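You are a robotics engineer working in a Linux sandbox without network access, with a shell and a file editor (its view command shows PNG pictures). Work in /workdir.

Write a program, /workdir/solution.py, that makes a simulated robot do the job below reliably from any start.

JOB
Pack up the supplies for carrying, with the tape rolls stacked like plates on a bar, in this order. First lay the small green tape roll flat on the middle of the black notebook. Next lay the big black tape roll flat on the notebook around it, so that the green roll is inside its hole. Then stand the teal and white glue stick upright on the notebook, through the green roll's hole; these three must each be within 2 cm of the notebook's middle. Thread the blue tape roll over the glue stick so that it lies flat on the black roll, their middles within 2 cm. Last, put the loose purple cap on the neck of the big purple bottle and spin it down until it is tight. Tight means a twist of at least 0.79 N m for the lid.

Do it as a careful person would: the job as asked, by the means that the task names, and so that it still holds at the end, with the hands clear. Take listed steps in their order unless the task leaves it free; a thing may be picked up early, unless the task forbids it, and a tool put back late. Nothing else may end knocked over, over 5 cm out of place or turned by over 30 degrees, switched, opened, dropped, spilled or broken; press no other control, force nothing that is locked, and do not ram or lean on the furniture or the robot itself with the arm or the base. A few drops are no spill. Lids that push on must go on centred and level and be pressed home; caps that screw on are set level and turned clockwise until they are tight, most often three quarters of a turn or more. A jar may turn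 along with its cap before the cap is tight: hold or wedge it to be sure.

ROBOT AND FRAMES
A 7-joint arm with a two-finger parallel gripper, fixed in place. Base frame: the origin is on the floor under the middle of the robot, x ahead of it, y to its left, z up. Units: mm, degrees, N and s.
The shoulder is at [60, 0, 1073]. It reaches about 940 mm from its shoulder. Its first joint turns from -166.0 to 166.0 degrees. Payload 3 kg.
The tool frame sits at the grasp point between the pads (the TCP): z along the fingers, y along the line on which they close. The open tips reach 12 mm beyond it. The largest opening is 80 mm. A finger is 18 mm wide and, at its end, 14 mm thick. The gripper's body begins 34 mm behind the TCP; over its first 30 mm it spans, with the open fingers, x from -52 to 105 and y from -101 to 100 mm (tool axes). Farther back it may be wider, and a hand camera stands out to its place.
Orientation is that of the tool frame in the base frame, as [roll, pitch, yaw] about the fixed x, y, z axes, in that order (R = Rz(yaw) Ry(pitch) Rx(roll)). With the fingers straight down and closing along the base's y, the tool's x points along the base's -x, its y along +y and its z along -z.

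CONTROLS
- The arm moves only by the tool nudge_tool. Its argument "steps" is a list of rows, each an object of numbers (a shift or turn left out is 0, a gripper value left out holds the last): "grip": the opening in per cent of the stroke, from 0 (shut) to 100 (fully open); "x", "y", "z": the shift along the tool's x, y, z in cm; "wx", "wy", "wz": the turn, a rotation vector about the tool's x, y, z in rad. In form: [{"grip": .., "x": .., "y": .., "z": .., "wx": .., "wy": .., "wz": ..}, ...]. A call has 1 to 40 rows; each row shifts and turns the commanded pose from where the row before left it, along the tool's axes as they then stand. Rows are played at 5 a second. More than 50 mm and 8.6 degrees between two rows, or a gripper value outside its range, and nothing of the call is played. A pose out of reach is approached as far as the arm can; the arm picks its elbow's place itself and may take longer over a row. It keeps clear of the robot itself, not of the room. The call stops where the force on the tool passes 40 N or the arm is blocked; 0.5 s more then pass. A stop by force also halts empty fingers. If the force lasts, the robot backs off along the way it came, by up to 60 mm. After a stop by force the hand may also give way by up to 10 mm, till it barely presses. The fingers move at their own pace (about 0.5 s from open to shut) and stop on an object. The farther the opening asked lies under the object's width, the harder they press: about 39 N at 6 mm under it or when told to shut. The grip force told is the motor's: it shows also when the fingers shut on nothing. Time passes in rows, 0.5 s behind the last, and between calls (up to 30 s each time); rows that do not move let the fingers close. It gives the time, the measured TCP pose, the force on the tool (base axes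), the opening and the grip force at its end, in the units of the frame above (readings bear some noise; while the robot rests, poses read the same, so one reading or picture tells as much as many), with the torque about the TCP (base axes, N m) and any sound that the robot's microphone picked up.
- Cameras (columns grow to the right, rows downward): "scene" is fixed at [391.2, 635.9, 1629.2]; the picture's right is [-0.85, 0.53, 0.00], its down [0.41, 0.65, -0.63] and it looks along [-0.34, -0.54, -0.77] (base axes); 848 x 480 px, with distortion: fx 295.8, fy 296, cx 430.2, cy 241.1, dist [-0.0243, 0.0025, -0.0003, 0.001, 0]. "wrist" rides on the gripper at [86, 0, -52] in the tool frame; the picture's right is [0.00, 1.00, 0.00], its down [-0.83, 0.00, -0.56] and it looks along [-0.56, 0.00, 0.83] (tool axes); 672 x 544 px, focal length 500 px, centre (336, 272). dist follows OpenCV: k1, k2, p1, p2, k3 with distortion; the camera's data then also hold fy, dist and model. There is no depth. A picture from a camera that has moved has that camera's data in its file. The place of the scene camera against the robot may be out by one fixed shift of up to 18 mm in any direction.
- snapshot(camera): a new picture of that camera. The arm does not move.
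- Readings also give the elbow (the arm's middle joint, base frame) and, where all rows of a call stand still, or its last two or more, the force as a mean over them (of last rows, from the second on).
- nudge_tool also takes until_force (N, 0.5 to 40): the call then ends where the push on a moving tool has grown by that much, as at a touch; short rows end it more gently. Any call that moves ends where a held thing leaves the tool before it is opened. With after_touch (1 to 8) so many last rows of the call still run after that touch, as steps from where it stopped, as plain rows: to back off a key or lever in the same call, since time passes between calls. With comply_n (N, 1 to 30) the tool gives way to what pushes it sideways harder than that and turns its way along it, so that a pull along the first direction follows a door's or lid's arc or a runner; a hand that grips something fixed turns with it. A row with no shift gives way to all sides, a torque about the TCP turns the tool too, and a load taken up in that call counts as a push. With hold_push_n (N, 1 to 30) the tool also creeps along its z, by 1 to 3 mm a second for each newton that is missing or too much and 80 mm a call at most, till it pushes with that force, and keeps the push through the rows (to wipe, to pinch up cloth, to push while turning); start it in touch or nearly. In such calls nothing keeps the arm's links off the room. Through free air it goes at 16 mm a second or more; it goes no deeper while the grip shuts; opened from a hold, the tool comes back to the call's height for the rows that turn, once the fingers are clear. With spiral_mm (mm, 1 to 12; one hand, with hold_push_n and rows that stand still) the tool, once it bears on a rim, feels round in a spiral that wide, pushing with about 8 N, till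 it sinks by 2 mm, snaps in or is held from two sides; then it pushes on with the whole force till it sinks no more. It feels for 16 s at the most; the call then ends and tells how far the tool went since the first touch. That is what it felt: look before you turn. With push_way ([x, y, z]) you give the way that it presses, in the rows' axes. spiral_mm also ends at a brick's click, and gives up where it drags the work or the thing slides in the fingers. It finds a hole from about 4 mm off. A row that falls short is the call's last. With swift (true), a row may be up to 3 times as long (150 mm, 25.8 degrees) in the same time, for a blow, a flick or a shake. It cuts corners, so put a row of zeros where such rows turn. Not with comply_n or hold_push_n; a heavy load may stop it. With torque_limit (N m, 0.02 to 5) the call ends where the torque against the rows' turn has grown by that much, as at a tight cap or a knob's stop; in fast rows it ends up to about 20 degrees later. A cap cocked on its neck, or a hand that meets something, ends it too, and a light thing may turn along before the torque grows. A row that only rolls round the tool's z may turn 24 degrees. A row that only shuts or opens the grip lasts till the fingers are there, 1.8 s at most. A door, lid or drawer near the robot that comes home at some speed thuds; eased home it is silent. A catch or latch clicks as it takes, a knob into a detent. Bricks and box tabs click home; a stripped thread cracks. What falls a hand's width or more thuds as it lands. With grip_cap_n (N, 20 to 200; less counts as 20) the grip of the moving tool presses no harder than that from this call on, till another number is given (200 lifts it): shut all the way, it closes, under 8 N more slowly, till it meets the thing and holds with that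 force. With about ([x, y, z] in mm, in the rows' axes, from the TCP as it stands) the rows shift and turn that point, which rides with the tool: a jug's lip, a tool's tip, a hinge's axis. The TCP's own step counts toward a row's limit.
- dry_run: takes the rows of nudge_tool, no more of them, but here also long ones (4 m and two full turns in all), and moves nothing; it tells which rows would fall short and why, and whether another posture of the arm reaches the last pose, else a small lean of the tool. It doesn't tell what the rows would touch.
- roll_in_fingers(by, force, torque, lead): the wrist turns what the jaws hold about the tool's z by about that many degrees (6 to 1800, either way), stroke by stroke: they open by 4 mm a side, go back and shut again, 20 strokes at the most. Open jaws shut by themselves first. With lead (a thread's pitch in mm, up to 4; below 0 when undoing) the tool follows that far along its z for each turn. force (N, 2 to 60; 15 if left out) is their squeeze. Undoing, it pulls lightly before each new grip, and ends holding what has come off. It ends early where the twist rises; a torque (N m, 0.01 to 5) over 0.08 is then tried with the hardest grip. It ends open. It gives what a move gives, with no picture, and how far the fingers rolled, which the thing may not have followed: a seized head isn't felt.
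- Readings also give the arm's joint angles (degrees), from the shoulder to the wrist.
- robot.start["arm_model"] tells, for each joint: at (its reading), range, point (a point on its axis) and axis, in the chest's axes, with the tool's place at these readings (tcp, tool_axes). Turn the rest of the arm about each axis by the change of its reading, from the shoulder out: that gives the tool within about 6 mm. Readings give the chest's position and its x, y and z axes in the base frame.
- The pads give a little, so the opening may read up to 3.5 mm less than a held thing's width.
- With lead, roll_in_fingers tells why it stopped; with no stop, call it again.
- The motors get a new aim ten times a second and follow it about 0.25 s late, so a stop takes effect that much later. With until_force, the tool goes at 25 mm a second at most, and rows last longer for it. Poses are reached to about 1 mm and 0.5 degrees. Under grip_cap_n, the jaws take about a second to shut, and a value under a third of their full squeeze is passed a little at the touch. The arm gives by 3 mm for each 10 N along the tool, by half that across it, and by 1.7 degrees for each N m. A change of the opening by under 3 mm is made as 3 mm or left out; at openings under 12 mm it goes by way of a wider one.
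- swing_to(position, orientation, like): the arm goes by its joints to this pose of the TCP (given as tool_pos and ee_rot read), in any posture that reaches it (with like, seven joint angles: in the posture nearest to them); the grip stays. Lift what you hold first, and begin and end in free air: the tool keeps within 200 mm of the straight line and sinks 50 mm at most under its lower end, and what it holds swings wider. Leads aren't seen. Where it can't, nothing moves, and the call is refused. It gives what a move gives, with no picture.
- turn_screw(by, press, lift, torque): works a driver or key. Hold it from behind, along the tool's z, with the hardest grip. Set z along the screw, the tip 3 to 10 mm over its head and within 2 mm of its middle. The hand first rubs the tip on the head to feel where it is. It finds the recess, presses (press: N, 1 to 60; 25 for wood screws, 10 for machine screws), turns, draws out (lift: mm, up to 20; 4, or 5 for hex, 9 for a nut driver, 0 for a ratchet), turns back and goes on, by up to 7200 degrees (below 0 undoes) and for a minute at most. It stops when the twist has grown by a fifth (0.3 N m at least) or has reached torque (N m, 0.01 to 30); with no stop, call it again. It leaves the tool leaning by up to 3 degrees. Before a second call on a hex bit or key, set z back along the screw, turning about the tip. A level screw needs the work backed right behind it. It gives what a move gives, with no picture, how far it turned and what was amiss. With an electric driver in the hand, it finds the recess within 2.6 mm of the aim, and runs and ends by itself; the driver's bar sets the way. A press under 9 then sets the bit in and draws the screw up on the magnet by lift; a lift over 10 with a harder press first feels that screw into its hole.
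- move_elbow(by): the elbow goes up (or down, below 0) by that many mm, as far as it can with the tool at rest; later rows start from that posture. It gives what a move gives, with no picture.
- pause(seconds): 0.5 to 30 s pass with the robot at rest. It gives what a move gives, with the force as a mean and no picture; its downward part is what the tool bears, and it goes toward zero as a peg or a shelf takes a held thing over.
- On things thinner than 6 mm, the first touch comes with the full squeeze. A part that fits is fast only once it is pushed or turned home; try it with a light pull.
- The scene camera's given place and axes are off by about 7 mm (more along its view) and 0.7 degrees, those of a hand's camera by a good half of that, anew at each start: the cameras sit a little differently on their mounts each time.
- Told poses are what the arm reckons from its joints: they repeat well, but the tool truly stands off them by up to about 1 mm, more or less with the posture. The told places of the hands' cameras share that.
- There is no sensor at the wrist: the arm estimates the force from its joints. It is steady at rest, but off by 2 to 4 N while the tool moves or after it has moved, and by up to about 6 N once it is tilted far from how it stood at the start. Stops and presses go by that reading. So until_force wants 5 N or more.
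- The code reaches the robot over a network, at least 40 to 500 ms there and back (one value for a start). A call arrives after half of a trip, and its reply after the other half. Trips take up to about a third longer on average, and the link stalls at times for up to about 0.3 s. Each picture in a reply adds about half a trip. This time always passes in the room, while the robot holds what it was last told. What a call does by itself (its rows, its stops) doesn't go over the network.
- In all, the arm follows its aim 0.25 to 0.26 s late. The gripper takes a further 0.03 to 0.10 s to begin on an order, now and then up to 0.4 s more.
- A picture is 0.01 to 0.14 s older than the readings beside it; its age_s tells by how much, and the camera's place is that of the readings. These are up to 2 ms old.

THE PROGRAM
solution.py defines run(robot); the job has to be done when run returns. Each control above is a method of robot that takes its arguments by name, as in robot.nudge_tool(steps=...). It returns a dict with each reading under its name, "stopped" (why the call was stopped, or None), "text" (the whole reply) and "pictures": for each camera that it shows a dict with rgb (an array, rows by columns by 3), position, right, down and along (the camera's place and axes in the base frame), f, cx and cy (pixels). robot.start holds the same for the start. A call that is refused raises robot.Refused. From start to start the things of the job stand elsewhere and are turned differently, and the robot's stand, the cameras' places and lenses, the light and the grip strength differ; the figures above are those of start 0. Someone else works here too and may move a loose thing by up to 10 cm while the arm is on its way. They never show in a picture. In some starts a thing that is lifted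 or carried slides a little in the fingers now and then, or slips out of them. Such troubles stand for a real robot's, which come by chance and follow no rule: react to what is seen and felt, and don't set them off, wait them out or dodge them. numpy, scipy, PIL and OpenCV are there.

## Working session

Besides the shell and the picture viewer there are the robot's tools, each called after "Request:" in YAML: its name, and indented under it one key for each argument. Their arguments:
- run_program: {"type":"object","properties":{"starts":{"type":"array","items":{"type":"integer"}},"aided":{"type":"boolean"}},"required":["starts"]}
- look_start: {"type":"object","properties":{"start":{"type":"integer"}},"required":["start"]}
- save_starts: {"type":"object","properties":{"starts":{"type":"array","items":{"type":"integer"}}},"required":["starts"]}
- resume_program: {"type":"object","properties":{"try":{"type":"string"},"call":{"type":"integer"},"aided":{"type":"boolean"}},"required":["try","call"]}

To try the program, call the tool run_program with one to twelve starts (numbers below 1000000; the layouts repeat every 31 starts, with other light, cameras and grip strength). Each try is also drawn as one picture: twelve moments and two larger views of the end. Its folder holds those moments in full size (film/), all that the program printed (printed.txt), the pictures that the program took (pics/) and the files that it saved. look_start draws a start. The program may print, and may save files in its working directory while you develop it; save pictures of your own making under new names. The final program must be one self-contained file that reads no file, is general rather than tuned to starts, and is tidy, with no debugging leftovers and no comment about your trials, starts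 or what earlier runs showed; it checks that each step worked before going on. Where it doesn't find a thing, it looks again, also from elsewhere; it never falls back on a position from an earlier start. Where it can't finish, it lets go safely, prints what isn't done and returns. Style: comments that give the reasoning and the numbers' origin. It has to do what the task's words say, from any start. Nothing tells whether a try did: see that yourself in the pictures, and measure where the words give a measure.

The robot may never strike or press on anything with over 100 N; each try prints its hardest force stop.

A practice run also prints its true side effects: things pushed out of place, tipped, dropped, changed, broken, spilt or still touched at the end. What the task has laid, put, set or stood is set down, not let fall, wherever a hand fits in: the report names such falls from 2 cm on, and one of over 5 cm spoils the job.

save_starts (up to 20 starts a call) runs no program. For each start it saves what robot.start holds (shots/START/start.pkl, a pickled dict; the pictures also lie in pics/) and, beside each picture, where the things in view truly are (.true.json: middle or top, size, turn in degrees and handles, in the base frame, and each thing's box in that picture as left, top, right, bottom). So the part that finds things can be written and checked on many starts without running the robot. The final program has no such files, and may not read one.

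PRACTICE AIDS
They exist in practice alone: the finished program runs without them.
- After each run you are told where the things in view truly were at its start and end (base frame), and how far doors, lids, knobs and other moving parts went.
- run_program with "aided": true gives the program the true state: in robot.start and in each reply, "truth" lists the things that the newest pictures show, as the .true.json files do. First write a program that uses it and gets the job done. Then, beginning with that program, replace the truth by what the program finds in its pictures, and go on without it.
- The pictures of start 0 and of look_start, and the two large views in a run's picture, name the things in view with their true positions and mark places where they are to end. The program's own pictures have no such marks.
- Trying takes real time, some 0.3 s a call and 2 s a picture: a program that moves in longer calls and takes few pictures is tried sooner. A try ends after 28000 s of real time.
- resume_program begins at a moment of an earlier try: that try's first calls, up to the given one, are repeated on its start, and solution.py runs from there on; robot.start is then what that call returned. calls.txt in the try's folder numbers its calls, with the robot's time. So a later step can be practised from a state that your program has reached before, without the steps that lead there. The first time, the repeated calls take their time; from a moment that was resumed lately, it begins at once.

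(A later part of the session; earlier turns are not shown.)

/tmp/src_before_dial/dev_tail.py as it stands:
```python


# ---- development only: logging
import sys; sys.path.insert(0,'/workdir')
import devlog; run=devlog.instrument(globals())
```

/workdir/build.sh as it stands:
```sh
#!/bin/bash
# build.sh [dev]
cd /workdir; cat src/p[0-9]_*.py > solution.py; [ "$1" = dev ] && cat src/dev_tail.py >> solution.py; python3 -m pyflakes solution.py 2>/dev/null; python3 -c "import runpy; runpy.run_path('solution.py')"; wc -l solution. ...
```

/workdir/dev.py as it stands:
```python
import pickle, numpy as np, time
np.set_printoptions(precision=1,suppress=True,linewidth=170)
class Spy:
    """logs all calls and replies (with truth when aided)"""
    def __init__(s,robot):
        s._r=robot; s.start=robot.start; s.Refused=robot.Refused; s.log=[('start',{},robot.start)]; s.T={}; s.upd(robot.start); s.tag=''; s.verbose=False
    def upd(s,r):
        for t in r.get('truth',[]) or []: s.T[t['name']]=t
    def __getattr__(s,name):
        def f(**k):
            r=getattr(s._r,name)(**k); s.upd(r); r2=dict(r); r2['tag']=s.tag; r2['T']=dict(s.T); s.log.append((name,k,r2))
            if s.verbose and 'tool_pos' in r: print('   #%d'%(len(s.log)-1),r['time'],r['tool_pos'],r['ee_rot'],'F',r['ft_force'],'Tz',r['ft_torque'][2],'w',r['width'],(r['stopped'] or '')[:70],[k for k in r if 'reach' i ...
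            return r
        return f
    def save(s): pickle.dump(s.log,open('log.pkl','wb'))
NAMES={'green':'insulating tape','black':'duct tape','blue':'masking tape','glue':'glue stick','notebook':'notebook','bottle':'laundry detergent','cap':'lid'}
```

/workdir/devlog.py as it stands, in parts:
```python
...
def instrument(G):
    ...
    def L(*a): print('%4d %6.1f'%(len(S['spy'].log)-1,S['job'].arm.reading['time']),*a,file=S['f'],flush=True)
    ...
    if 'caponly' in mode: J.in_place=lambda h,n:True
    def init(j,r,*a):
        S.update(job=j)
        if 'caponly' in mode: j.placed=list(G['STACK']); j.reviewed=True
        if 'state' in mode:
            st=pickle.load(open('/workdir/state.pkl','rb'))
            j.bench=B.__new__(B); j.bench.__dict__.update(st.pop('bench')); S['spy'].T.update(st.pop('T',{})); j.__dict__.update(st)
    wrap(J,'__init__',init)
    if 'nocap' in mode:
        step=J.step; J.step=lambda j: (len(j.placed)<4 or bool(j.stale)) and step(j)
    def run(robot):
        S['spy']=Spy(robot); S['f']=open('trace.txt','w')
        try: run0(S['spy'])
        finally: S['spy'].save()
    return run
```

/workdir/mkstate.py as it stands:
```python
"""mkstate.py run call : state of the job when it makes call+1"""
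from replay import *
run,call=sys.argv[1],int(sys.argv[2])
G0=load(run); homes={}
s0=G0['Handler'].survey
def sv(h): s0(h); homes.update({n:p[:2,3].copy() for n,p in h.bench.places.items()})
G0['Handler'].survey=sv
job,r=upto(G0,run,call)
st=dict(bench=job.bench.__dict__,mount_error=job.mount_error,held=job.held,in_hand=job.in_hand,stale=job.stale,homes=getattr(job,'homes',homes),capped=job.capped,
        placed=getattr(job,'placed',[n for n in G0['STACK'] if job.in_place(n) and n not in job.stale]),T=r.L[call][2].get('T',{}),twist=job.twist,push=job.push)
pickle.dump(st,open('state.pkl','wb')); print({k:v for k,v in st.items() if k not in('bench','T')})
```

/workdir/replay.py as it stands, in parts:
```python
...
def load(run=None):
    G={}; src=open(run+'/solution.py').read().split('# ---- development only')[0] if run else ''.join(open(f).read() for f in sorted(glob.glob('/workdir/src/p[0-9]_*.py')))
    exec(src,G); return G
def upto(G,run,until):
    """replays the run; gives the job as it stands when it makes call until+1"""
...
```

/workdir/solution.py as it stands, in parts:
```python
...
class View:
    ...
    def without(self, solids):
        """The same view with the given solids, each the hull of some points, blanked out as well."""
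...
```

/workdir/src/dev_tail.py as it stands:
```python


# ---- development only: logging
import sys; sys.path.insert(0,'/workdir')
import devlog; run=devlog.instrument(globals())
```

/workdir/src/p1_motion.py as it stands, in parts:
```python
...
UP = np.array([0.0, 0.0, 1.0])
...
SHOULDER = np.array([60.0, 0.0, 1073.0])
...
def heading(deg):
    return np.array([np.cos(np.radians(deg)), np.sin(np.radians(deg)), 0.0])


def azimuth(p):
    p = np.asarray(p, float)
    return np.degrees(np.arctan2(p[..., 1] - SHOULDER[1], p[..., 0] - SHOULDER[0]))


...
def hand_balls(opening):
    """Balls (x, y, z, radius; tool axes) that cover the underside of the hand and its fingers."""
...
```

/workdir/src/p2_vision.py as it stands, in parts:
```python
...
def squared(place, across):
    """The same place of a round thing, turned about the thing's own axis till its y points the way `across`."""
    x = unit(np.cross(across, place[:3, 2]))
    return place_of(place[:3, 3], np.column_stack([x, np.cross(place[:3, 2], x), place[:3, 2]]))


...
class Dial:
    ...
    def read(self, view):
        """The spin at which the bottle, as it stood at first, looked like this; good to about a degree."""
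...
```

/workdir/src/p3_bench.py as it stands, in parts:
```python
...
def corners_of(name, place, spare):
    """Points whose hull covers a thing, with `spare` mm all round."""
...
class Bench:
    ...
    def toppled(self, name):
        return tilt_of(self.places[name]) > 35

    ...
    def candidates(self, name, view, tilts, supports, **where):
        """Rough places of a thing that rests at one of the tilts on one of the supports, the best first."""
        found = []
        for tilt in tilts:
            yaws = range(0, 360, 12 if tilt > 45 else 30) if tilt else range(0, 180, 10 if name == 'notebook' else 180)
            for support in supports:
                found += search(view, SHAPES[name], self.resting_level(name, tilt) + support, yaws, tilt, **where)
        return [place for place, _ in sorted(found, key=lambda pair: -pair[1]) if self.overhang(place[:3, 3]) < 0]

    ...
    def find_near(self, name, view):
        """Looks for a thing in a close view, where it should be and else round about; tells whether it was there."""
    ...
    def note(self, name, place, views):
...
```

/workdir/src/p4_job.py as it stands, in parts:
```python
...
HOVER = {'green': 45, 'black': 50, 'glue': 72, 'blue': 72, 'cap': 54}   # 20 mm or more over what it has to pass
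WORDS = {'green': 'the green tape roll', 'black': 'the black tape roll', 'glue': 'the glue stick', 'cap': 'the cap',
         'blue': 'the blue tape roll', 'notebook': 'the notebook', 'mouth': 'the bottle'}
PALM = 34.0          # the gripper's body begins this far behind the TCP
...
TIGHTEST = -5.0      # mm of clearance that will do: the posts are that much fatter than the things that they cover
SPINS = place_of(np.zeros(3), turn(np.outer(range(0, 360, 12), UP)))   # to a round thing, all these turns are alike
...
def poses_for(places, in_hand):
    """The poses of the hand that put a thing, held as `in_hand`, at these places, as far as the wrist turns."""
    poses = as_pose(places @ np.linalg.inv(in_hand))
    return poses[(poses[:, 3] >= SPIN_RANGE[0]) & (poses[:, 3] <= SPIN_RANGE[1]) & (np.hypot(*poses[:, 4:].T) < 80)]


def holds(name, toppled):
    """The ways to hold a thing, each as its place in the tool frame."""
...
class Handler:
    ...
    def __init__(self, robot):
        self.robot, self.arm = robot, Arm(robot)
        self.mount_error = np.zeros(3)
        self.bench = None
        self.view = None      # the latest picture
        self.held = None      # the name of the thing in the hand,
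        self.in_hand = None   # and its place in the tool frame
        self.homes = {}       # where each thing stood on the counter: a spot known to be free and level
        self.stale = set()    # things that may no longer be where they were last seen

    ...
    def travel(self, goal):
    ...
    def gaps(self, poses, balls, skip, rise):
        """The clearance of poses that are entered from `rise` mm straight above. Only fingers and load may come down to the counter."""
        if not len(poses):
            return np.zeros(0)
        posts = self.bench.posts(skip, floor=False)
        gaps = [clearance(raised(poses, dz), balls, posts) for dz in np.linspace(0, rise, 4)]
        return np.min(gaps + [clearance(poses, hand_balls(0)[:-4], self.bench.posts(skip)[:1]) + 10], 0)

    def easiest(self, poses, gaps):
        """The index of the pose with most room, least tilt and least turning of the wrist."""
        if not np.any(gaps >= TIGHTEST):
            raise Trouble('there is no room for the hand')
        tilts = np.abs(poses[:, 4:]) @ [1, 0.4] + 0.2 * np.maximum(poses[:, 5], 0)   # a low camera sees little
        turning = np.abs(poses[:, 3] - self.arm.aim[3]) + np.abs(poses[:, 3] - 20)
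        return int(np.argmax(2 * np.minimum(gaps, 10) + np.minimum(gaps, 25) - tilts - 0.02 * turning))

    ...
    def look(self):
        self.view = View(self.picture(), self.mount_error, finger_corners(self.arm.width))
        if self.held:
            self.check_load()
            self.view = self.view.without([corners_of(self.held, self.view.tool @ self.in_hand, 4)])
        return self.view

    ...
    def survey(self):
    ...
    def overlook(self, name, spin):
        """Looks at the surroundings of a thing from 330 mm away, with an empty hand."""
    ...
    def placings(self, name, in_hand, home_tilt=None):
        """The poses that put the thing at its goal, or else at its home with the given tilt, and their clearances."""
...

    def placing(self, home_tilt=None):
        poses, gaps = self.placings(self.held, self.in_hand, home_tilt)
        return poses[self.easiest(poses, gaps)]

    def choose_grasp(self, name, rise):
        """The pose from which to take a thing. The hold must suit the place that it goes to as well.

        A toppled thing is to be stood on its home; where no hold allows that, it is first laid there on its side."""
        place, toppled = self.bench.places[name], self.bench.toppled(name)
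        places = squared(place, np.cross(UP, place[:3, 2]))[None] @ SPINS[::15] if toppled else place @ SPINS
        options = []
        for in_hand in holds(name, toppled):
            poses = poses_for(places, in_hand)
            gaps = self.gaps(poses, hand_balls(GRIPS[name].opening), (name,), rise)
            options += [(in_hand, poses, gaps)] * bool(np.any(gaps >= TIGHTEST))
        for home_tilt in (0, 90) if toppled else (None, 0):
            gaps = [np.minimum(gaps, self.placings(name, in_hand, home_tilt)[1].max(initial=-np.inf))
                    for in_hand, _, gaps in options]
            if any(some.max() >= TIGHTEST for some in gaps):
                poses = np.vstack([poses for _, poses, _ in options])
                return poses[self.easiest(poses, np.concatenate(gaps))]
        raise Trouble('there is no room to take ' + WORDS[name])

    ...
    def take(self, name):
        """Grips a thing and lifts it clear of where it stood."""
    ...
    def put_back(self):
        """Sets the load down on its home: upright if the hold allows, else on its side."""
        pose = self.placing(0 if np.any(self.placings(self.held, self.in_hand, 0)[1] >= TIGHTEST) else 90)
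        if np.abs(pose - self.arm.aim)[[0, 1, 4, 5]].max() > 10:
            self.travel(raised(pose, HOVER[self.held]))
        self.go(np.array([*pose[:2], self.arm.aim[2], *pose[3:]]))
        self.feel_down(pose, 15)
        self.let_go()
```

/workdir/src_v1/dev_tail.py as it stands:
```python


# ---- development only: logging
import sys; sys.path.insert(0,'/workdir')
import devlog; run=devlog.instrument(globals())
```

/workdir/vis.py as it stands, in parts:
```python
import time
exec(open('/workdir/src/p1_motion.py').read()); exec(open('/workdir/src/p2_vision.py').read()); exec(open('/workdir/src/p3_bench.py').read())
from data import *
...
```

```bash
cd /workdir; cut -c1-180 runs/046_start12/trace.txt
```

```text
   0  126.9 HUNT glue
   1  129.2 travel [ 499.6  360.7 1178.3    0.     0.     0. ] elbow -1
   2  129.2   see glue True [613.8 462.6 934.9] tilt 91 m 0.86 sh 0.97 lvl 909.4 err [-1.2  2.6 -0.1] ttilt 90
   2  129.2 TAKE glue
   2  129.2 grasp glue [617.5 501.2 939.1  36.6  -0.    1.1] gap 3
   4  135.8 travel [ 617.5  501.2 1050.2   36.6   -0.     1.1] elbow -17
   6  136.9   see glue True [613.3 459.5 934.9] tilt 86 m 0.91 sh 0.74 lvl 909.4 err [-1.7 -0.5 -0.1] ttilt 90
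   8  139.3   see glue True [615.2 463.6 929.1] tilt 86 m 0.85 sh 0.72 lvl 909.4 err [ 0.2  3.6 -5.9] ttilt 90
  13  145.8   load glue [39.4  0.   6. ] tilt 86 w 23.7 err [-0.9  4.  -5.8] ttilt 90
  14  147.8 PUT_BACK
  15  150.5 TROUBLE in travel stopped in row 9: the held thing left the tool; the commanded pose is now the measured one
  15  150.5 RECOVER
  16  152.2 HUNT glue
  17  154.3 travel [ 622.8  219.2 1178.3    0.     0.     0. ] elbow -2
  18  154.3   see glue True [618.5 216.2 925.2] tilt 85 m 0.91 sh 1.00 lvl 909.4 err [-0.5  2.2  2.2] ttilt 90
  18  154.3 TAKE glue
  18  154.3 grasp glue [590.5 188.  933.4  31.5   0.  -13.1] gap 27
  20  160.6 travel [ 590.5  188.  1050.9   31.5    0.   -13.1] elbow -1
  22  161.5   see glue True [619.5 216.  921.9] tilt 89 m 0.87 sh 1.00 lvl 909.4 err [ 0.5  2.  -1.1] ttilt 90
  24  163.2   see glue True [620.  215.7 921.9] tilt 90 m 0.82 sh 1.00 lvl 909.4 err [ 1.   1.7 -1.1] ttilt 90
  29  169.8   load glue [-37.    0.   16.3] tilt 90 w 23.7 err [ 1.2  0.9 -0.4] ttilt 90
  30  171.8 PUT_BACK
  32  181.2 travel [ 756.   177.1 1070.1  -86.4   -0.1   72.2] elbow -91
  34  186.8 touch -1.1 z 997.0 [0.9, -0.4, 0.9]
  34  186.8 LET_GO
  36  189.8 HUNT black
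  37  197.1 travel [ 451.3  382.7 1166.8    0.     0.     0. ] elbow 4
  38  197.1   see black True [522.3 453.9 946.4] tilt 0 m 0.75 sh 1.00 lvl 909.4 err [-1.7  1.9 -0.6] ttilt 0
  38  197.1 HUNT glue
  39  200.4 travel [ 658.   156.1 1177.2    0.     0.     0. ] elbow -2
  40  200.4   see glue True [754.  182.  957.9] tilt 0 m 0.83 sh 1.00 lvl 909.4 err [ 0.   2.  -0.1] ttilt 0
  40  200.4 TAKE glue
  40  200.4 grasp glue [754.  182.  981.4   9.6   0.    0. ] gap 44
  42  203.8 travel [ 754.   182.  1063.4    9.6    0.     0. ] elbow -5
  44  204.7   see glue True [753.7 180.8 957.9] tilt 0 m 0.85 sh 1.00 lvl 909.4 err [-0.3  0.8 -0.1] ttilt 0
  46  206.2   see glue True [753.3 180.1 957.9] tilt 0 m 0.84 sh 1.00 lvl 909.4 err [-0.7  0.1 -0.1] ttilt 0
  51  212.7   load glue [-0.2  0.  23.3] tilt 0 w 23.8 err [-1.  -0.5 -1. ] ttilt 0
  52  216.7 travel [ 544.3  486.7 1066.2   14.9    0.1    0.2] elbow -27
  53  216.7   load glue [-0.2  0.  23.3] tilt 0 w 23.8 err [-1.  -0.5 -0.9] ttilt 0
  53  216.7   see green True [520.8 454.9 931.9] tilt 0 m 0.88 sh 0.96 lvl 909.4 err [-1.2  1.9 -0.1] ttilt 0
  54  218.6 travel [ 520.8  454.8 1066.2   15.4    0.1    0.2] elbow -23
  55  218.6   load glue [-0.2  0.  23.3] tilt 1 w 23.8 err [-0.9 -0.8 -0.8] ttilt 0
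  55  218.6   see green True [520.8 454.6 931.9] tilt 0 m 0.90 sh 0.65 lvl 909.4 err [-1.2  1.6 -0.1] ttilt 0
  56  219.9 place glue [520.8 454.6 994.2  15.4   0.1   0.2] gap 42
  57  224.6 touch 0.2 z 994.4 [1.9, -1.6, 4.2]
  57  224.6 LET_GO
  61  228.7   see glue True [521.5 456.6 970.9] tilt 0 m 0.62 sh 1.00 lvl 909.4 err [-1.5  0.6 -0.1] ttilt 0
  61  228.7 TAKE blue
  61  228.7 grasp blue [816.2 118.6 930.1  39.1   0.    0. ] gap 37
  63  234.6 travel [ 816.2  118.6 1034.4   39.1    0.     0. ] elbow -7
  65  235.5   see blue True [851.8  83.6 921.9] tilt 0 m 1.00 sh 1.00 lvl 909.4 err [-0.2  0.6 -0.1] ttilt 0
  67  237.2   see blue True [851.8  83.2 922.1] tilt 0 m 1.00 sh 0.60 lvl 909.6 err [-0.2  0.2  0.1] ttilt 0
  72  242.8   load blue [  2.6 -46.4   5.3] tilt 0 w 15.8 err [-2.7 -3.4  2.4] ttilt 0
  73  247.3 travel [ 553.6  469.7 1060.2   64.4   -0.2   -0.3] elbow -37
  74  247.3   load blue [  2.6 -46.4   5.3] tilt 0 w 15.8 err [ 1.2 -3.7  3.3] ttilt 0
  74  247.3   see glue True [521.7 455.7 971.1] tilt 0 m 0.63 sh 1.00 lvl 909.6 err [-1.3 -0.3  0.1] ttilt 0
  75  249.5 travel [ 468.2  441.  1060.2   60.8   -0.2   -0.3] elbow -22
  76  249.5   load blue [  2.6 -46.4   5.3] tilt 0 w 15.8 err [ 1.2 -4.3  3.1] ttilt 0
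  77  250.8 place blue [468.2 441.  988.2  60.8  -0.2  -0.3] gap 28
  78  255.3 touch 3.5 z 991.7 [0.2, 0.0, 2.5]
  78  255.3 LET_GO
  82  258.9   see blue True [510.9 457.1 983.1] tilt 0 m 0.95 sh 0.85 lvl 909.6 err [-1.1  0.1  0.1] ttilt 0
```

View /workdir/runs/046_start12/film.png

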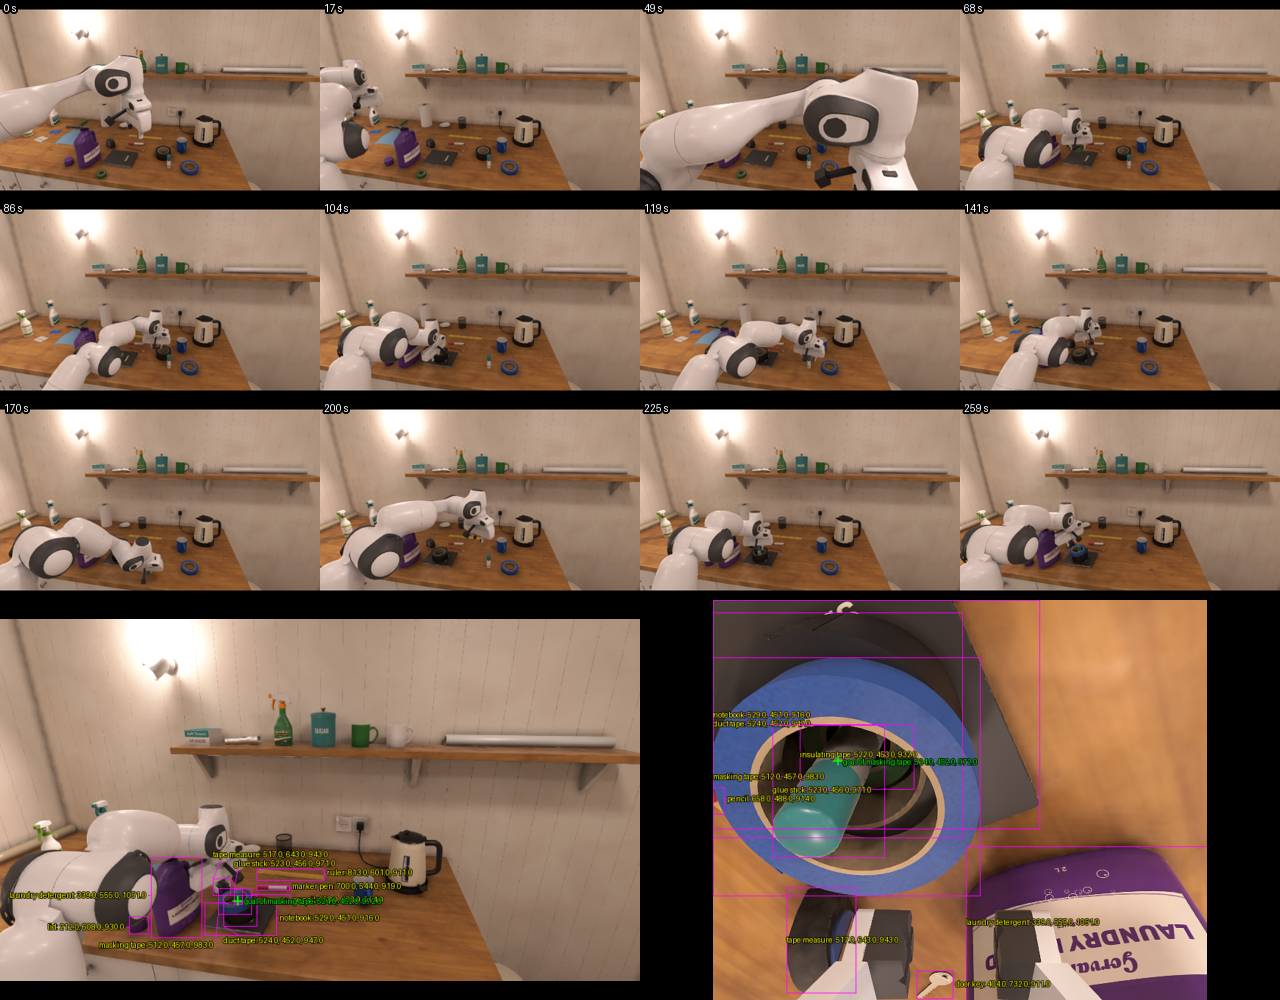

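```bash
cd /workdir && python3 - <<'E'
def sub(path, old, new, count=1):
    s=open(path).read(); assert old in s, (path, old); open(path,'w').write(s.replace(old,new,count))
p4='src/p4_job.py'
sub(p4,'''        places = squared(place, np.cross(UP, place[:3, 2]))[None] @ SPINS[::15] if toppled else place @ SPINS
        options = []
        for in_hand in holds(name, toppled):
            poses = poses_for(places, in_hand)
''','''        places, options = squared(place, heading(azimuth(SHOULDER + place[:3, 2]) + 90)) @ SPINS, []
        for in_hand in holds(name, toppled):
            poses = poses_for(places, in_hand)
            poses = poses[np.abs(poses[:, 4]) < 3] if toppled else poses   # both fingertips equally low
''')
sub(p4,"(np.hypot(*poses[:, 4:].T) < 80)","(np.hypot(*poses[:, 4:].T) < 72)")
sub('devlog.py','''    if 'nocap' in mode:''','''    if 'flipcap' in mode:
        def flip(j):
            j.survey(); name='cap'; pl=H.placings; tp=B.toppled
            B.toppled=lambda b,n:True
            for tilt in (90,180):
                H.placings=lambda h,n,ih,ht=None:pl(h,n,ih,tilt)
                j.take(name); j.put_back()
                L('laid',tilt,G['tilt_of'](j.bench.places[name]))
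                keep=j.bench.places[name].copy()
                for spin in (0,90):
                    j.bench.places[name]=keep.copy(); j.overlook(name,spin)
                if tilt==90 and j.bench.places[name][:3,2]@keep[:3,2]<0: j.bench.places[name]=j.bench.places[name]@G['place_of'](np.zeros(3),G['turn']([0,180,0]))
            j.bench.places[name]=keep
            for dz in (110,50):
                j.travel(np.array([*keep[:2,3],930+dz,0,0,0.])); j.look()
            return False
        J.step=flip
    if 'nocap' in mode:''')
E
echo "flipcap" > mode.txt; ./build.sh dev
```

```text
1294 solution.py
```

Request:
run_program:
  starts: [36]
  aided: true

```text
start 36: the program ran to its end; ended at 308 s after 161 calls; force stops 0; side effects: none; picture: runs/047_start36/film.png
truly, at the start (base frame, mm): insulating tape middle [364.0, 483.0, 919.0], turned -10.0 degrees; notebook middle [544.0, 408.0, 916.0], turned 121.0 degrees; duct tape middle [774.0, 356.0, 934.0], turned 119.0 degrees; glue stick middle [577.0, 256.0, 958.0], turned -21.0 degrees; masking tape middle [793.0, 156.0, 922.0], turned 121.0 degrees; laundry detergent middle [431.0, 615.0, 1051.0], turned 45.0 degrees
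truly, at the end (base frame, mm): insulating tape middle [364.0, 483.0, 919.0], turned -10.0 degrees; notebook middle [544.0, 408.0, 916.0], turned 121.0 degrees; duct tape middle [774.0, 356.0, 934.0], turned 119.0 degrees; glue stick middle [577.0, 256.0, 958.0], turned -21.0 degrees; masking tape middle [793.0, 156.0, 922.0], turned 121.0 degrees; laundry detergent middle [431.0, 615.0, 1051.0], turned 45.0 degrees
truly, parts that move: tool drawer slides from 0 (shut) to 420 (open) mm: 0 at the start, 0 to 0 on the way, 0 at the end; tape drawer slides from 0 (shut) to 420 (open) mm: 0 at the start, 0 to 0 on the way, 0 at the end
Trouble: there is no room to take the cap
Trouble: there is no room to take the cap
Trouble: there is no room to take the cap
Trouble: there is no room to take the cap
Trouble: there is no room to take the cap
Not done: the green tape roll is not in its place; the black tape roll is not in its place; the glue stick is not in its place; the blue tape roll is not in its place; the cap is not screwed on tight
```

```bash
cd /workdir; cut -c1-180 runs/047_start36/trace.txt | sed -n 13,40p;  cat > tg4.py <<'E'
from replay import *
G=load(); globals().update(G)
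job,r=upto(G,'runs/047_start36',26); j=job
name='cap'; place=j.bench.places[name]; print(place[:3,3])
places=squared(place, heading(azimuth(SHOULDER + place[:3, 2]) + 90)) @ SPINS
for ih in holds(name,True):
    h=np.linalg.inv(ih)
    if abs(h[1,3])>1: continue
    poses=poses_for(places,ih); poses=poses[abs(poses[:,4])<3]; gaps=j.gaps(poses,hand_balls(80),(name,),110)
    if len(poses) and gaps.max()>-12:
        p,g=j.placings(name,ih,90)
        print(h[:3,3],poses[np.argmax(gaps)],'%.1f'%gaps.max(),'|',*( [p[np.argmax(g)],'%.1f'%g.max()] if len(p) else []))
E
python3 tg4.py
```

```text
  25   29.2 survey [1.9 4.9 2.4] 911.971677492762
  25   29.2 TAKE cap
  25   29.2 grasp cap [250.3 637.5 941.3  10.6  -0.  -30. ] gap 5
  27   50.7 travel [ 250.3  637.5 1044.3   10.6   -0.   -30. ] elbow -8
  29   52.4   see cap True [247.4 640.9 932. ] tilt 0 m 0.85 sh 0.67 lvl 912.0 err [-0.6 -2.1  2. ] ttilt 0
  31   54.1   see cap True [247.3 640.7 932. ] tilt 0 m 0.76 sh 1.00 lvl 912.0 err [-0.7 -2.3  2. ] ttilt 0
  36   61.1   load cap [4.2 0.  9.6] tilt 0 w 57.4 err [-0.9 -3.1  2.2] ttilt 0
  36   61.1 PUT_BACK
  38   68.6 travel [238.8 646.8 996.2  69.8   0.   59.8] elbow 78
  40   73.7 touch 0.7 z 942.9 [-1.2, -0.7, -0.5]
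  40   73.7 LET_GO
  42   76.6 laid 90 89.99999999999996
  43   81.9 travel [ 219.2  546.5 1162.1    0.     0.     0. ] elbow -1
  44   81.9   see cap True [249.4 639.4 941. ] tilt 91 m 0.87 sh 1.00 lvl 912.0 err [ 0.4 -1.6  2. ] ttilt 89
  45   86.6 travel [ 304.3  625.3 1176.    95.1   -0.    10. ] elbow 11
  46   86.6   see cap True [249.8 640.7 941. ] tilt 91 m 0.92 sh 1.00 lvl 912.0 err [ 0.8 -0.3  2. ] ttilt 89
  46   86.6 TAKE cap
  46   86.6 TROUBLE in choose_grasp there is no room to take the cap
  46   86.6 RECOVER
  63  109.0 sweep 7 elbow 0 [-55.3, -20.7, 0.1, 93.7, 0.2, 108.8, -0.4]
  73  120.9 sweep 5 elbow -1 [78.0, 5.1, 2.2, 73.1, -0.2, 104.0, 0.3]
  73  120.9   see black True [774.6 353.4 934. ] tilt 0 m 0.00 sh 0.00 lvl 910.0 err [ 0.6 -2.6  0. ] ttilt 0
  73  120.9   see blue True [796.8 153.4 922.5] tilt 0 m 0.00 sh 0.00 lvl 910.0 err [ 3.8 -2.6  0.5] ttilt 0
  73  120.9 sweep 0 elbow -1 [78.0, 5.1, 2.2, 73.1, -0.2, 104.0, 0.3]
  73  120.9   see green True [364.7 480.9 920.1] tilt 0 m 0.00 sh 0.00 lvl 910.6 err [ 0.7 -2.1  1.1] ttilt 0
  73  120.9   see black True [774.2 353.1 934.6] tilt 0 m 0.00 sh 0.00 lvl 910.6 err [ 0.2 -2.9  0.6] ttilt 0
  73  120.9   see glue True [580.9 253.4 959.1] tilt 0 m 0.00 sh 0.00 lvl 910.6 err [ 3.9 -2.6  1.1] ttilt 0
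  73  120.9   see cap True [392.6 582.6 930.6] tilt 0 m 0.00 sh 0.00 lvl 910.6 err [143.6 -58.4  -8.4] ttilt 89
stopped 26 
[250.5 640.  932. ]
[-3.3  0.  13.7] [247.2 640.  945.7 -73.7   0.  -42. ] -9.6 | [241.4 650.2 944.3  57.6  -0.   48. ] 18.8
[-2.9  0.   4. ] [247.6 640.  936.  -73.7  -0.  -36. ] -8.6 | [247.8 643.  943.9  58.3  -0.   54. ] 12.0
[-2.9  0.   9. ] [247.6 640.  941.  -73.7  -0.  -36. ] -3.6 | [244.5 646.7 943.9  57.9  -0.   54. ] 12.0
[-2.9  0.  14. ] [247.6 640.  946.  -73.7  -0.  -36. ] 1.4 | [236.5 640.  943.9 105.4   0.   54. ] 12.0
[-2.5  0.  -0.7] [248.  640.  931.3 -73.6   0.  -30. ] -2.5 | [251.  639.5 943.5  58.6  -0.   60. ] 5.2
[-2.5  0.   4.3] [248.  640.  936.3 -73.6   0.  -30. ] 2.5 | [247.  642.5 943.5  70.2  -0.   60. ] 5.2
[-2.5  0.   9.3] [248.  640.  941.3 -73.6   0.  -30. ] 7.5 | [243.  645.5 943.5  69.8  -0.   60. ] 5.2
[-2.5  0.  14.3] [248.  640.  946.3 -73.6   0.  -30. ] 12.5 | [239.  648.4 943.5  69.4  -0.   60. ] 5.2
[-2.   0.  -0.4] [248.5 640.  931.5 -73.6   0.  -24. ] 8.7 | [250.9 639.7 943.   70.6   0.   66. ] -1.5
[-2.   0.   4.6] [248.5 640.  936.5 -73.6   0.  -24. ] 13.7 | [246.8 642.7 943.   70.2   0.   66. ] -1.5
[-2.   0.   9.6] [248.5 640.  941.5 -73.6   0.  -24. ] 18.7 | [242.8 645.6 943.   69.8   0.   66. ] -1.5
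[-2.   0.  14.6] [248.7 639.1 946.5 -49.6  -0.  -24. ] 23.7 | [238.8 648.5 943.   69.4   0.   66. ] -1.5
[-1.5  0.  -0.2] [249.3 639.1 931.7 -37.5   0.  -18. ] 19.7 | [250.8 640.  942.5 118.6   0.   72. ] -42.3
[-1.5  0.   4.8] [249.  640.  936.7 -73.5   0.  -18. ] 24.7 | [245.9 639.  942.5 118.2   0.   72. ] -42.1
[-1.5  0.   9.8] [249.  640.  941.7 -73.5   0.  -18. ] 29.7 | [241.  637.9 942.5 117.8   0.   72. ] -41.9
[-1.5  0.  14.8] [249.  640.  946.7 -73.5   0.  -18. ] 34.7 | [236.1 636.9 942.5 117.5   0.   72. ] -41.7
[-1.   0.  -5.1] [249.5 640.  926.9 -73.5  -0.  -12. ] 25.5 |
[-1.   0.  -0.1] [249.5 640.  931.9 -73.5  -0.  -12. ] 30.5 |
[-1.   0.   4.9] [249.5 640.  936.9 -73.5  -0.  -12. ] 35.5 |
[-1.   0.   9.9] [249.5 640.  941.9 -73.5  -0.  -12. ] 40.5 |
[-1.   0.  14.9] [249.5 640.  946.9 -73.5  -0.  -12. ] 45.5 |
[-0.5  0.  -5. ] [250.  640.  926.9 -73.5   0.   -6. ] 36.0 |
[-0.5  0.  -0. ] [250.  640.  931.9 -73.5   0.   -6. ] 41.0 |
[-0.5  0.   5. ] [250.  640.  936.9 -73.5   0.   -6. ] 46.0 |
[-0.5  0.  10. ] [250.  640.  941.9 -73.5   0.   -6. ] 51.0 |
[-0.5  0.  15. ] [250.  640.  946.9 -73.5   0.   -6. ] 56.0 |
[-0.  0. -5.] [250.5 640.  927.  -73.4   0.    0. ] 42.0 |
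[-0.  0. -0.] [250.5 640.  932.  -73.4   0.    0. ] 47.0 |
[-0.  0.  5.] [250.5 640.  937.  -73.4   0.    0. ] 52.0 |
[-0.  0. 10.] [250.5 640.  942.  -97.4   0.    0. ] 53.2 |
[-0.  0. 15.] [250.5 640.  947.  -97.4   0.    0. ] 53.4 |
[ 0.5  0.  -5. ] [250.1 639.8 926.9 130.5   0.    6. ] 40.8 |
[ 0.5  0.  -0. ] [250.1 639.8 931.9 130.5   0.    6. ] 40.8 |
[0.5 0.  5. ] [250.1 639.8 936.9 130.5   0.    6. ] 40.8 |
[ 0.5  0.  10. ] [250.1 639.8 941.9 130.5   0.    6. ] 40.8 |
[ 0.5  0.  15. ] [250.1 639.8 946.9 130.5   0.    6. ] 40.8 |
[ 1.   0.  -5.1] [250.  640.9 926.9  46.5   0.   12. ] 36.8 |
[ 1.   0.  -0.1] [249.6 639.6 931.9 130.5   0.   12. ] 41.8 |
[1.  0.  4.9] [249.6 639.6 936.9 130.5   0.   12. ] 43.1 |
[1.  0.  9.9] [249.6 639.6 941.9 130.5   0.   12. ] 43.1 |
[ 1.   0.  14.9] [249.6 639.6 946.9 130.5   0.   12. ] 43.1 |
[ 1.5  0.  -0.2] [250.1 641.4 931.7  34.5   0.   18. ] 36.4 | [250.6 640.2 942.5  10.6   0.  -72. ] -59.4
[1.5 0.  4.8] [250.1 641.4 936.7  34.5   0.   18. ] 41.4 | [250.  635.2 942.5  10.7   0.  -72. ] -59.4
[1.5 0.  9.8] [249.1 639.3 941.7 130.5   0.   18. ] 46.1 | [249.5 630.3 942.5  10.7   0.  -72. ] -59.4
[ 1.5  0.  14.8] [249.1 639.3 946.7 130.5   0.   18. ] 46.1 | [249.  625.3 942.5  10.8   0.  -72. ] -59.4
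[ 2.   0.  -0.4] [250.3 642.  931.5  22.5   0.   24. ] 30.6 | [251.  640.1 943.  -61.4  -0.  -66. ] -50.8
[2.  0.  4.6] [249.9 641.9 936.5  34.5   0.   24. ] 35.6 | [246.1 639.  943.  -61.8  -0.  -66. ] -50.8
[2.  0.  9.6] [249.9 641.9 941.5  34.5   0.   24. ] 40.6 | [241.2 638.  943.  -62.1  -0.  -66. ] -50.8
[ 2.   0.  14.6] [248.7 639.1 946.5 130.4   0.   24. ] 45.6 | [236.3 636.9 943.  -62.5  -0.  -66. ] -50.8
[ 2.5  0.  -0.7] [249.3 642.1 931.3  46.4   0.   30. ] 24.5 | [251.2 640.  943.5 -73.4   0.  -60. ] -41.5
[2.5 0.  4.3] [249.3 642.1 936.3  46.4   0.   30. ] 29.5 | [246.2 640.  943.5 -73.8   0.  -60. ] -41.5
[2.5 0.  9.3] [249.3 642.1 941.3  46.4   0.   30. ] 34.5 | [241.2 640.  943.5 -74.2   0.  -60. ] -41.5
[ 2.5  0.  14.3] [249.3 642.1 946.3  46.4   0.   30. ] 39.5 | [236.2 640.  943.5 -74.6   0.  -60. ] -41.5
[2.9 0.  4. ] [248.6 642.2 936.   58.4   0.   36. ] 23.1 | [246.5 640.  943.9 -73.8   0.  -54. ] -31.7
[2.9 0.  9. ] [248.6 642.2 941.   58.4   0.   36. ] 28.1 | [241.5 640.  943.9 -74.2   0.  -54. ] -31.7
[ 2.9  0.  14. ] [248.6 642.2 946.   58.4   0.   36. ] 33.1 | [236.5 640.  943.9 -74.6   0.  -54. ] -31.7
[3.3 0.  3.7] [248.3 642.5 935.7  58.3   0.   42. ] 16.5 | [246.8 640.  944.3 -73.7   0.  -48. ] -21.3
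[3.3 0.  8.7] [248.3 642.5 940.7  58.3   0.   42. ] 21.5 | [241.8 640.  944.3 -74.1   0.  -48. ] -21.3
[ 3.3  0.  13.7] [248.3 642.5 945.7  58.3   0.   42. ] 26.5 | [236.8 640.  944.3 -74.6   0.  -48. ] -21.3
[3.7 0.  3.3] [248.1 642.7 935.3  58.3  -0.   48. ] 9.8 | [247.2 640.  944.7 -73.7   0.  -42. ] -10.6
[3.7 0.  8.3] [248.1 642.7 940.3  58.3  -0.   48. ] 14.8 | [242.2 640.  944.7 -74.1   0.  -42. ] -10.6
[ 3.7  0.  13.3] [248.1 642.7 945.3  58.3  -0.   48. ] 19.8 | [237.2 640.  944.7 -74.5   0.  -42. ] -10.6
[4.  0.  2.9] [246.5 640.  934.9 106.2   0.   54. ] 3.0 | [247.6 640.  945.  -73.7   0.  -36. ] 0.4
[4.  0.  7.9] [246.5 640.  939.9 106.2   0.   54. ] 8.0 | [242.6 640.  945.  -74.1   0.  -36. ] 0.4
[ 4.   0.  12.9] [246.5 640.  944.9 106.2   0.   54. ] 13.0 | [237.6 640.  945.  -74.5   0.  -36. ] 0.4
[4.3 0.  2.5] [247.  642.5 934.5  70.2  -0.   60. ] -3.8 | [248.  640.  945.3 -73.6   0.  -30. ] 11.5
[4.3 0.  7.5] [247.  642.5 939.5  70.2  -0.   60. ] 1.2 | [243.  640.  945.3 -74.    0.  -30. ] 11.5
[ 4.3  0.  12.5] [247.  642.5 944.5  70.2  -0.   60. ] 6.2 | [238.  640.  945.3 -74.5   0.  -30. ] 11.5
[4.6 0.  2. ] [246.8 642.7 934.   70.2   0.   66. ] -10.5 | [248.5 640.  945.5 -73.6   0.  -24. ] 22.7
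[4.6 0.  7. ] [246.8 642.7 939.   70.2   0.   66. ] -5.5 | [244.1 642.8 945.5 -98.   -0.  -24. ] 22.7
[ 4.6  0.  12. ] [246.8 642.7 944.   70.2   0.   66. ] -0.5 | [238.5 640.  945.5 -74.4   0.  -24. ] 22.7
```

```bash
cd /workdir && python3 -c "
import pickle,cv2,numpy as np
L=pickle.load(open('runs/047_start36/log.pkl','rb'))
ims=[L[i][2]['pictures']['wrist']['rgb'][...,::-1].copy() for i in (29,36,44,46)]
cv2.imwrite('/tmp/a.png',np.vstack([np.hstack(ims[:2]),np.hstack(ims[2:])]))
"

```

```text
(no output)
```

View /tmp/a.png

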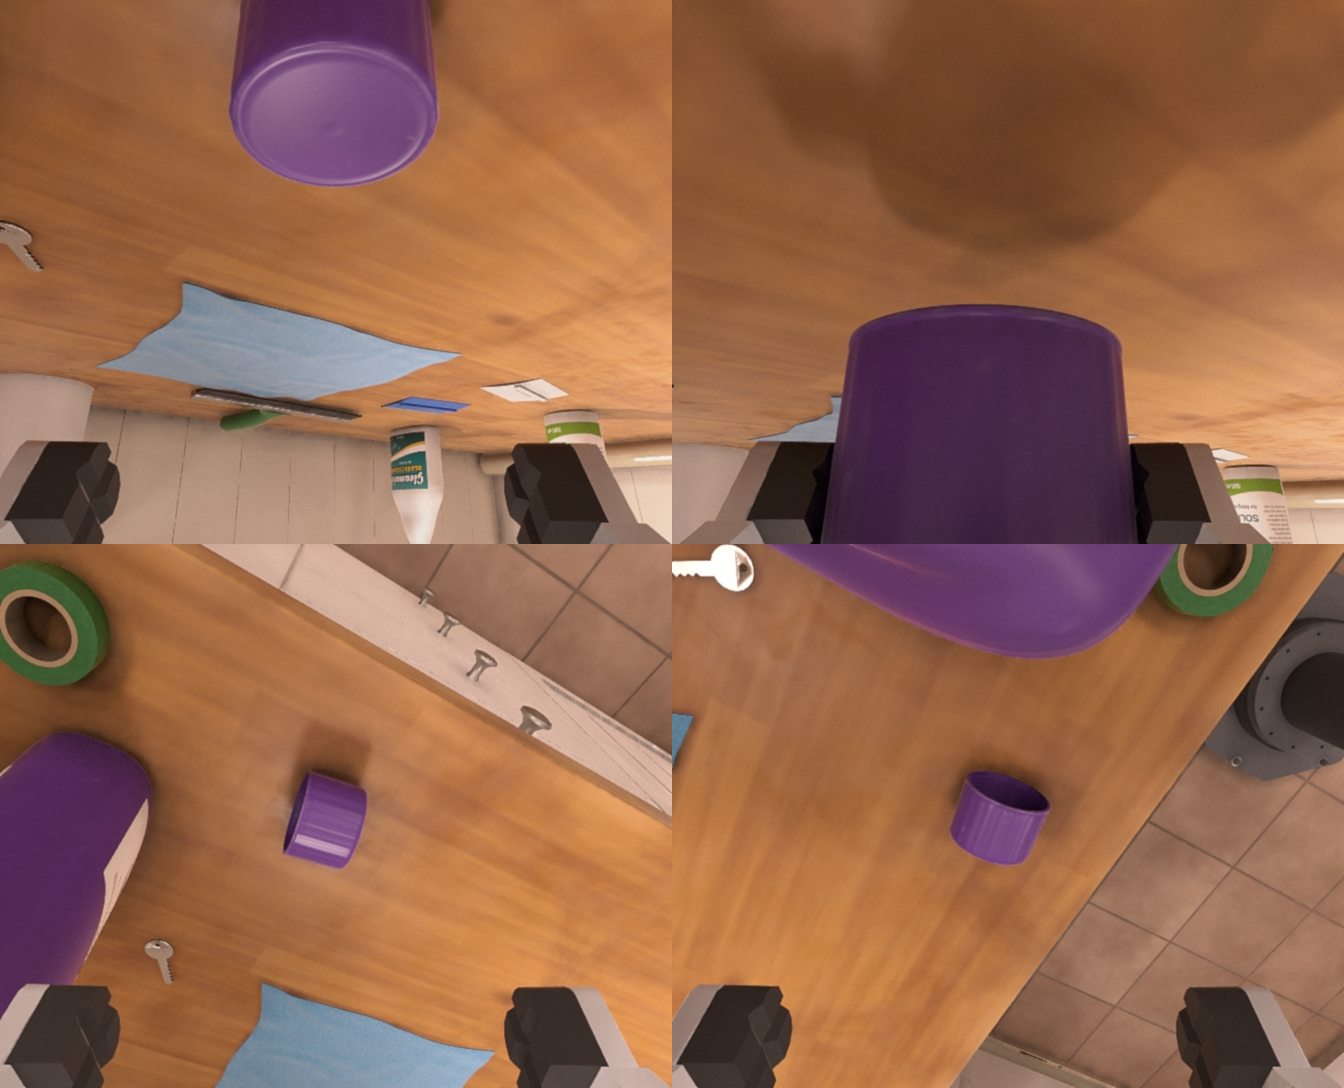

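```bash
cd /workdir && python3 - <<'E'
def sub(path, old, new, count=1):
    s=open(path).read(); assert old in s, (path, old); open(path,'w').write(s.replace(old,new,count))
p4='src/p4_job.py'; p3='src/p3_bench.py'
sub(p4,"        tilts = np.abs(poses[:, 4:]) @ [1, 0.4] + 0.2 * np.maximum(poses[:, 5], 0)   # a low camera sees little\n","        tilts = np.abs(poses[:, 4:]) @ [1, 0.5]\n")
sub(p4,'''    def placing(self, home_tilt=None):
        poses, gaps = self.placings(self.held, self.in_hand, home_tilt)
''','''    def placing(self):
        poses, gaps = self.placings(self.held, self.in_hand)
''')
sub(p4,'''        pose = self.placing(0 if np.any(self.placings(self.held, self.in_hand, 0)[1] >= TIGHTEST) else 90)
''','''        poses, gaps = self.placings(self.held, self.in_hand, 0)
        if not np.any(gaps >= TIGHTEST):
            poses, gaps = self.placings(self.held, self.in_hand, 90)
            gaps = np.minimum(gaps, self.dice.uniform(0, 25, len(gaps)))   # turned anew, it offers other holds
        pose = poses[self.easiest(poses, gaps)]
''')
sub(p4,'''        self.mount_error = np.zeros(3)
''','''        self.dice = np.random.default_rng(0)
        self.mount_error = np.zeros(3)
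''')
sub(p3,'''        found = []
        for tilt in tilts:
''','''        if name == 'cap' and 'mouth' in self.places:   # parts of the bottle can pass for the cap
            view = view.without([corners_of('mouth', self.places['mouth'], 0)])
        found = []
        for tilt in tilts:
''')
sub(p4,'''WORDS = {'green': 'the green tape roll', 'black': 'the black tape roll', 'glue': 'the glue stick', 'cap': 'the cap',
         'blue': 'the blue tape roll', 'notebook': 'the notebook', 'mouth': 'the bottle'}''','''WORDS = {'notebook': 'the notebook', 'green': 'the green tape roll', 'black': 'the black tape roll',
         'glue': 'the glue stick', 'blue': 'the blue tape roll', 'mouth': 'the bottle', 'cap': 'the cap'}''')
s=open('devlog.py').read()
a=s.index("    if 'flipcap' in mode:"); b=s.index("    if 'nocap' in mode:")
s=s[:a]+'''    if 'flipcap' in mode:
        def flip(j):
            if S.get('flipped'): return False
            S['flipped']=1; name='cap'; F=G['place_of'](np.zeros(3),G['turn']([0,180,0])); note=B.note
            def keep(b,n,p,v): note(b,n,p@F if n=='cap' and p[:3,2]@b.places[n][:3,2]<0 else p,v)
            B.note=keep
            j.bench.places[name]=j.bench.places[name]@F
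            for k in range(4):
                j.take(name); j.put_back(); L('laid',G['tilt_of'](j.bench.places[name]))
                for spin in (0,90): j.overlook(name,spin)
                if not j.bench.toppled(name): break
            p=j.bench.places[name]
            for dz in (110,50):
                j.travel(np.array([*p[:2,3],930+dz,0,0,0.])); j.look()
            return False
        J.step=flip
'''+s[b:]
open('devlog.py','w').write(s)
E
cp runs/047_start36/solution.py /tmp/s47.py; python3 mkstate.py runs/047_start36 26 2>&1 | tail -1 | cut -c1-300
python3 - <<'E'
import pickle,numpy as np,sys
sys.path.insert(0,'/workdir')
from replay import *
G=load(); st=pickle.load(open('state.pkl','rb'))
st['bench']['places']['cap']=G['place_of']([249.8,640.7,941],G['turn']([0,0,73.5+69.8])@G['turn']([0,90,0]))
L=pickle.load(open('runs/047_start36/log.pkl','rb'))
b=G['Bench'].__new__(G['Bench']); b.__dict__.update(st['bench'])
v=G['View'](L[46][2]['pictures']['wrist'],st['mount_error'],G['finger_corners'](80)); print(b.find_near('cap',v),b.places['cap']); print(v.camera[:3,3])
pickle.dump(st,open('state.pkl','wb'))
E
```

```text
{'mount_error': array([1.9, 4.9, 2.4]), 'held': None, 'in_hand': None, 'stale': set(), 'homes': {'black': array([775.3, 352.9]), 'blue': array([795.8, 152.6]), 'green': array([363.9, 480.4]), 'glue': array([580.2, 252.3]), 'cap': array([250.5, 640. ]), 'notebook': array([545.4, 408.2]), 'mouth': arr
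True [[  0.   -0.6  -0.8 249.8]
 [ -0.   -0.8   0.6 640.7]
 [ -1.    0.   -0.  941. ]
 [  0.    0.    0.    1. ]]
[ 377.7  596.6 1239.9]
```

```bash
cd /workdir && echo "state flipcap" > mode.txt; ./build.sh dev
```

```text
1301 solution.py
```

Request:
resume_program:
  try: "047_start36"
  call: 45
  aided: true

```text
start 36: the program ran to its end; ended at 169 s after 46 calls; force stops 0; side effects: none; picture: runs/048_start36/film.png
truly, at the start (base frame, mm): insulating tape middle [364.0, 483.0, 919.0], turned -10.0 degrees; notebook middle [544.0, 408.0, 916.0], turned 121.0 degrees; duct tape middle [774.0, 356.0, 934.0], turned 119.0 degrees; glue stick middle [577.0, 256.0, 958.0], turned -21.0 degrees; masking tape middle [793.0, 156.0, 922.0], turned 121.0 degrees; laundry detergent middle [431.0, 615.0, 1051.0], turned 45.0 degrees
truly, at the end (base frame, mm): insulating tape middle [364.0, 483.0, 919.0], turned -10.0 degrees; notebook middle [544.0, 408.0, 916.0], turned 121.0 degrees; duct tape middle [774.0, 356.0, 934.0], turned 119.0 degrees; glue stick middle [577.0, 256.0, 958.0], turned -21.0 degrees; masking tape middle [793.0, 156.0, 922.0], turned 121.0 degrees; laundry detergent middle [431.0, 615.0, 1051.0], turned 45.0 degrees; lid middle [253.0, 638.0, 930.0], turned -1.0 degrees; tape measure middle [552.0, 679.0, 943.0], turned 115.0 degrees; tool drawer middle [229.0, 853.0, 760.0], slid to 0.0 (shut 0.0, open 420.0); microfibre cloth middle [346.0, 1015.0, 911.0], its own corners [[363.0, 818.0, 912.0], [533.0, 1015.0, 911.0], [336.0, 1194.0, 911.0], [166.0, 996.0, 911.0]], 100% lying open
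truly, parts that move: tool drawer slides from 0 (shut) to 420 (open) mm: 0 at the start, 0 to 0 on the way, 0 at the end; tape drawer slides from 0 (shut) to 420 (open) mm: 0 at the start, 0 to 0 on the way, 0 at the end
Not done: the green tape roll is not in its place; the black tape roll is not in its place; the glue stick is not in its place; the blue tape roll is not in its place; the cap is not screwed on tight
```

```bash
cd /workdir; cut -c1-180 runs/048_start36/trace.txt; python3 -c "
import pickle,cv2,numpy as np
L=pickle.load(open('runs/048_start36/log.pkl','rb'))
I=[i for i,l in enumerate(L) if l[0]=='snapshot']; print(I)
ims=[L[i][2]['pictures']['wrist']['rgb'][...,::-1].copy() for i in I[-6:]]
cv2.imwrite('/tmp/a.png',cv2.resize(np.vstack([np.hstack(ims[:3]),np.hstack(ims[3:])]),None,fx=.75,fy=.75,interpolation=cv2.INTER_AREA))
"

```

```text
   0   85.4 TAKE cap
   0   85.4 grasp cap [238.9 643.8 945.8  69.    0.    6.5] gap 27
   2   90.7 travel [ 238.9  643.8 1030.7   69.     0.     6.5] elbow 7
   4   91.7   see cap True [250.4 639.1 941. ] tilt 91 m 0.89 sh 1.00 lvl 912.0 err [ 1.4 -1.9  2. ] ttilt 89
   6   94.1   see cap True [250.3 639.2 941. ] tilt 90 m 0.75 sh 1.00 lvl 912.0 err [ 1.3 -1.8  2. ] ttilt 89
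  11  101.8   load cap [9.7 0.  2. ] tilt 90 w 55.9 err [ 3.4 -2.9  1.6] ttilt 91
  12  103.6 PUT_BACK
  14  110.0 touch 0.4 z 942.3 [-1.8, 0.4, 1.1]
  14  110.0 LET_GO
  16  112.9 laid 89.87678984980376
  17  115.2 travel [ 222.6  544.7 1161.8    0.     0.     0. ] elbow -0
  18  115.2   see cap True [248.5 638.5 941. ] tilt 90 m 0.93 sh 1.00 lvl 912.0 err [ 0.5 -3.5  2. ] ttilt 90
  19  119.9 travel [ 305.8  621.6 1175.3   95.1    0.    10. ] elbow 12
  20  119.9   see cap True [248.6 640.1 941. ] tilt 88 m 0.90 sh 1.00 lvl 912.0 err [ 0.6 -1.9  2. ] ttilt 90
  20  119.9 TAKE cap
  20  119.9 grasp cap [248.4 627.1 945.6  34.1   0.  -28.4] gap 4
  22  126.9 travel [ 248.4  627.1 1030.1   34.1    0.   -28.4] elbow -6
  24  127.8   see cap True [248.1 638.4 941. ] tilt 88 m 0.89 sh 1.00 lvl 912.0 err [ 0.1 -3.6  2. ] ttilt 90
  26  129.4   see cap True [248.4 637.6 941. ] tilt 89 m 0.69 sh 1.00 lvl 912.0 err [ 0.4 -4.4  2. ] ttilt 90
  31  136.4   load cap [-9.9  0.   9.5] tilt 88 w 57.4 err [ 1.4 -6.5  1.6] ttilt 90
  32  138.2 PUT_BACK
  34  144.3 travel [247.9 641.9 999.3  70.3  -0.1  60.1] elbow 95
  36  149.0 touch 5.0 z 950.3 [0.3, 1.0, 1.1]
  36  149.0 LET_GO
  38  151.9 laid 0.30719836316458116
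  39  157.2 travel [ 222.9  543.3 1157.4    0.     0.     0. ] elbow 1
  40  157.2   see cap True [254.5 637.2 932. ] tilt 0 m 0.88 sh 1.00 lvl 912.0 err [ 1.5 -0.8  2. ] ttilt 180
  41  161.9 travel [ 311.7  619.8 1166.3   95.1    0.    10. ] elbow 21
  42  161.9   see cap True [252.9 637.8 932. ] tilt 0 m 0.82 sh 1.00 lvl 912.0 err [-0.1 -0.2  2. ] ttilt 180
  43  166.6 travel [ 252.9  637.8 1040.     0.     0.     0. ] elbow 25
  45  168.3 travel [252.9 637.8 980.    0.    0.    0. ] elbow 32
[4, 6, 11, 18, 20, 24, 26, 31, 40, 42, 44, 46]
```

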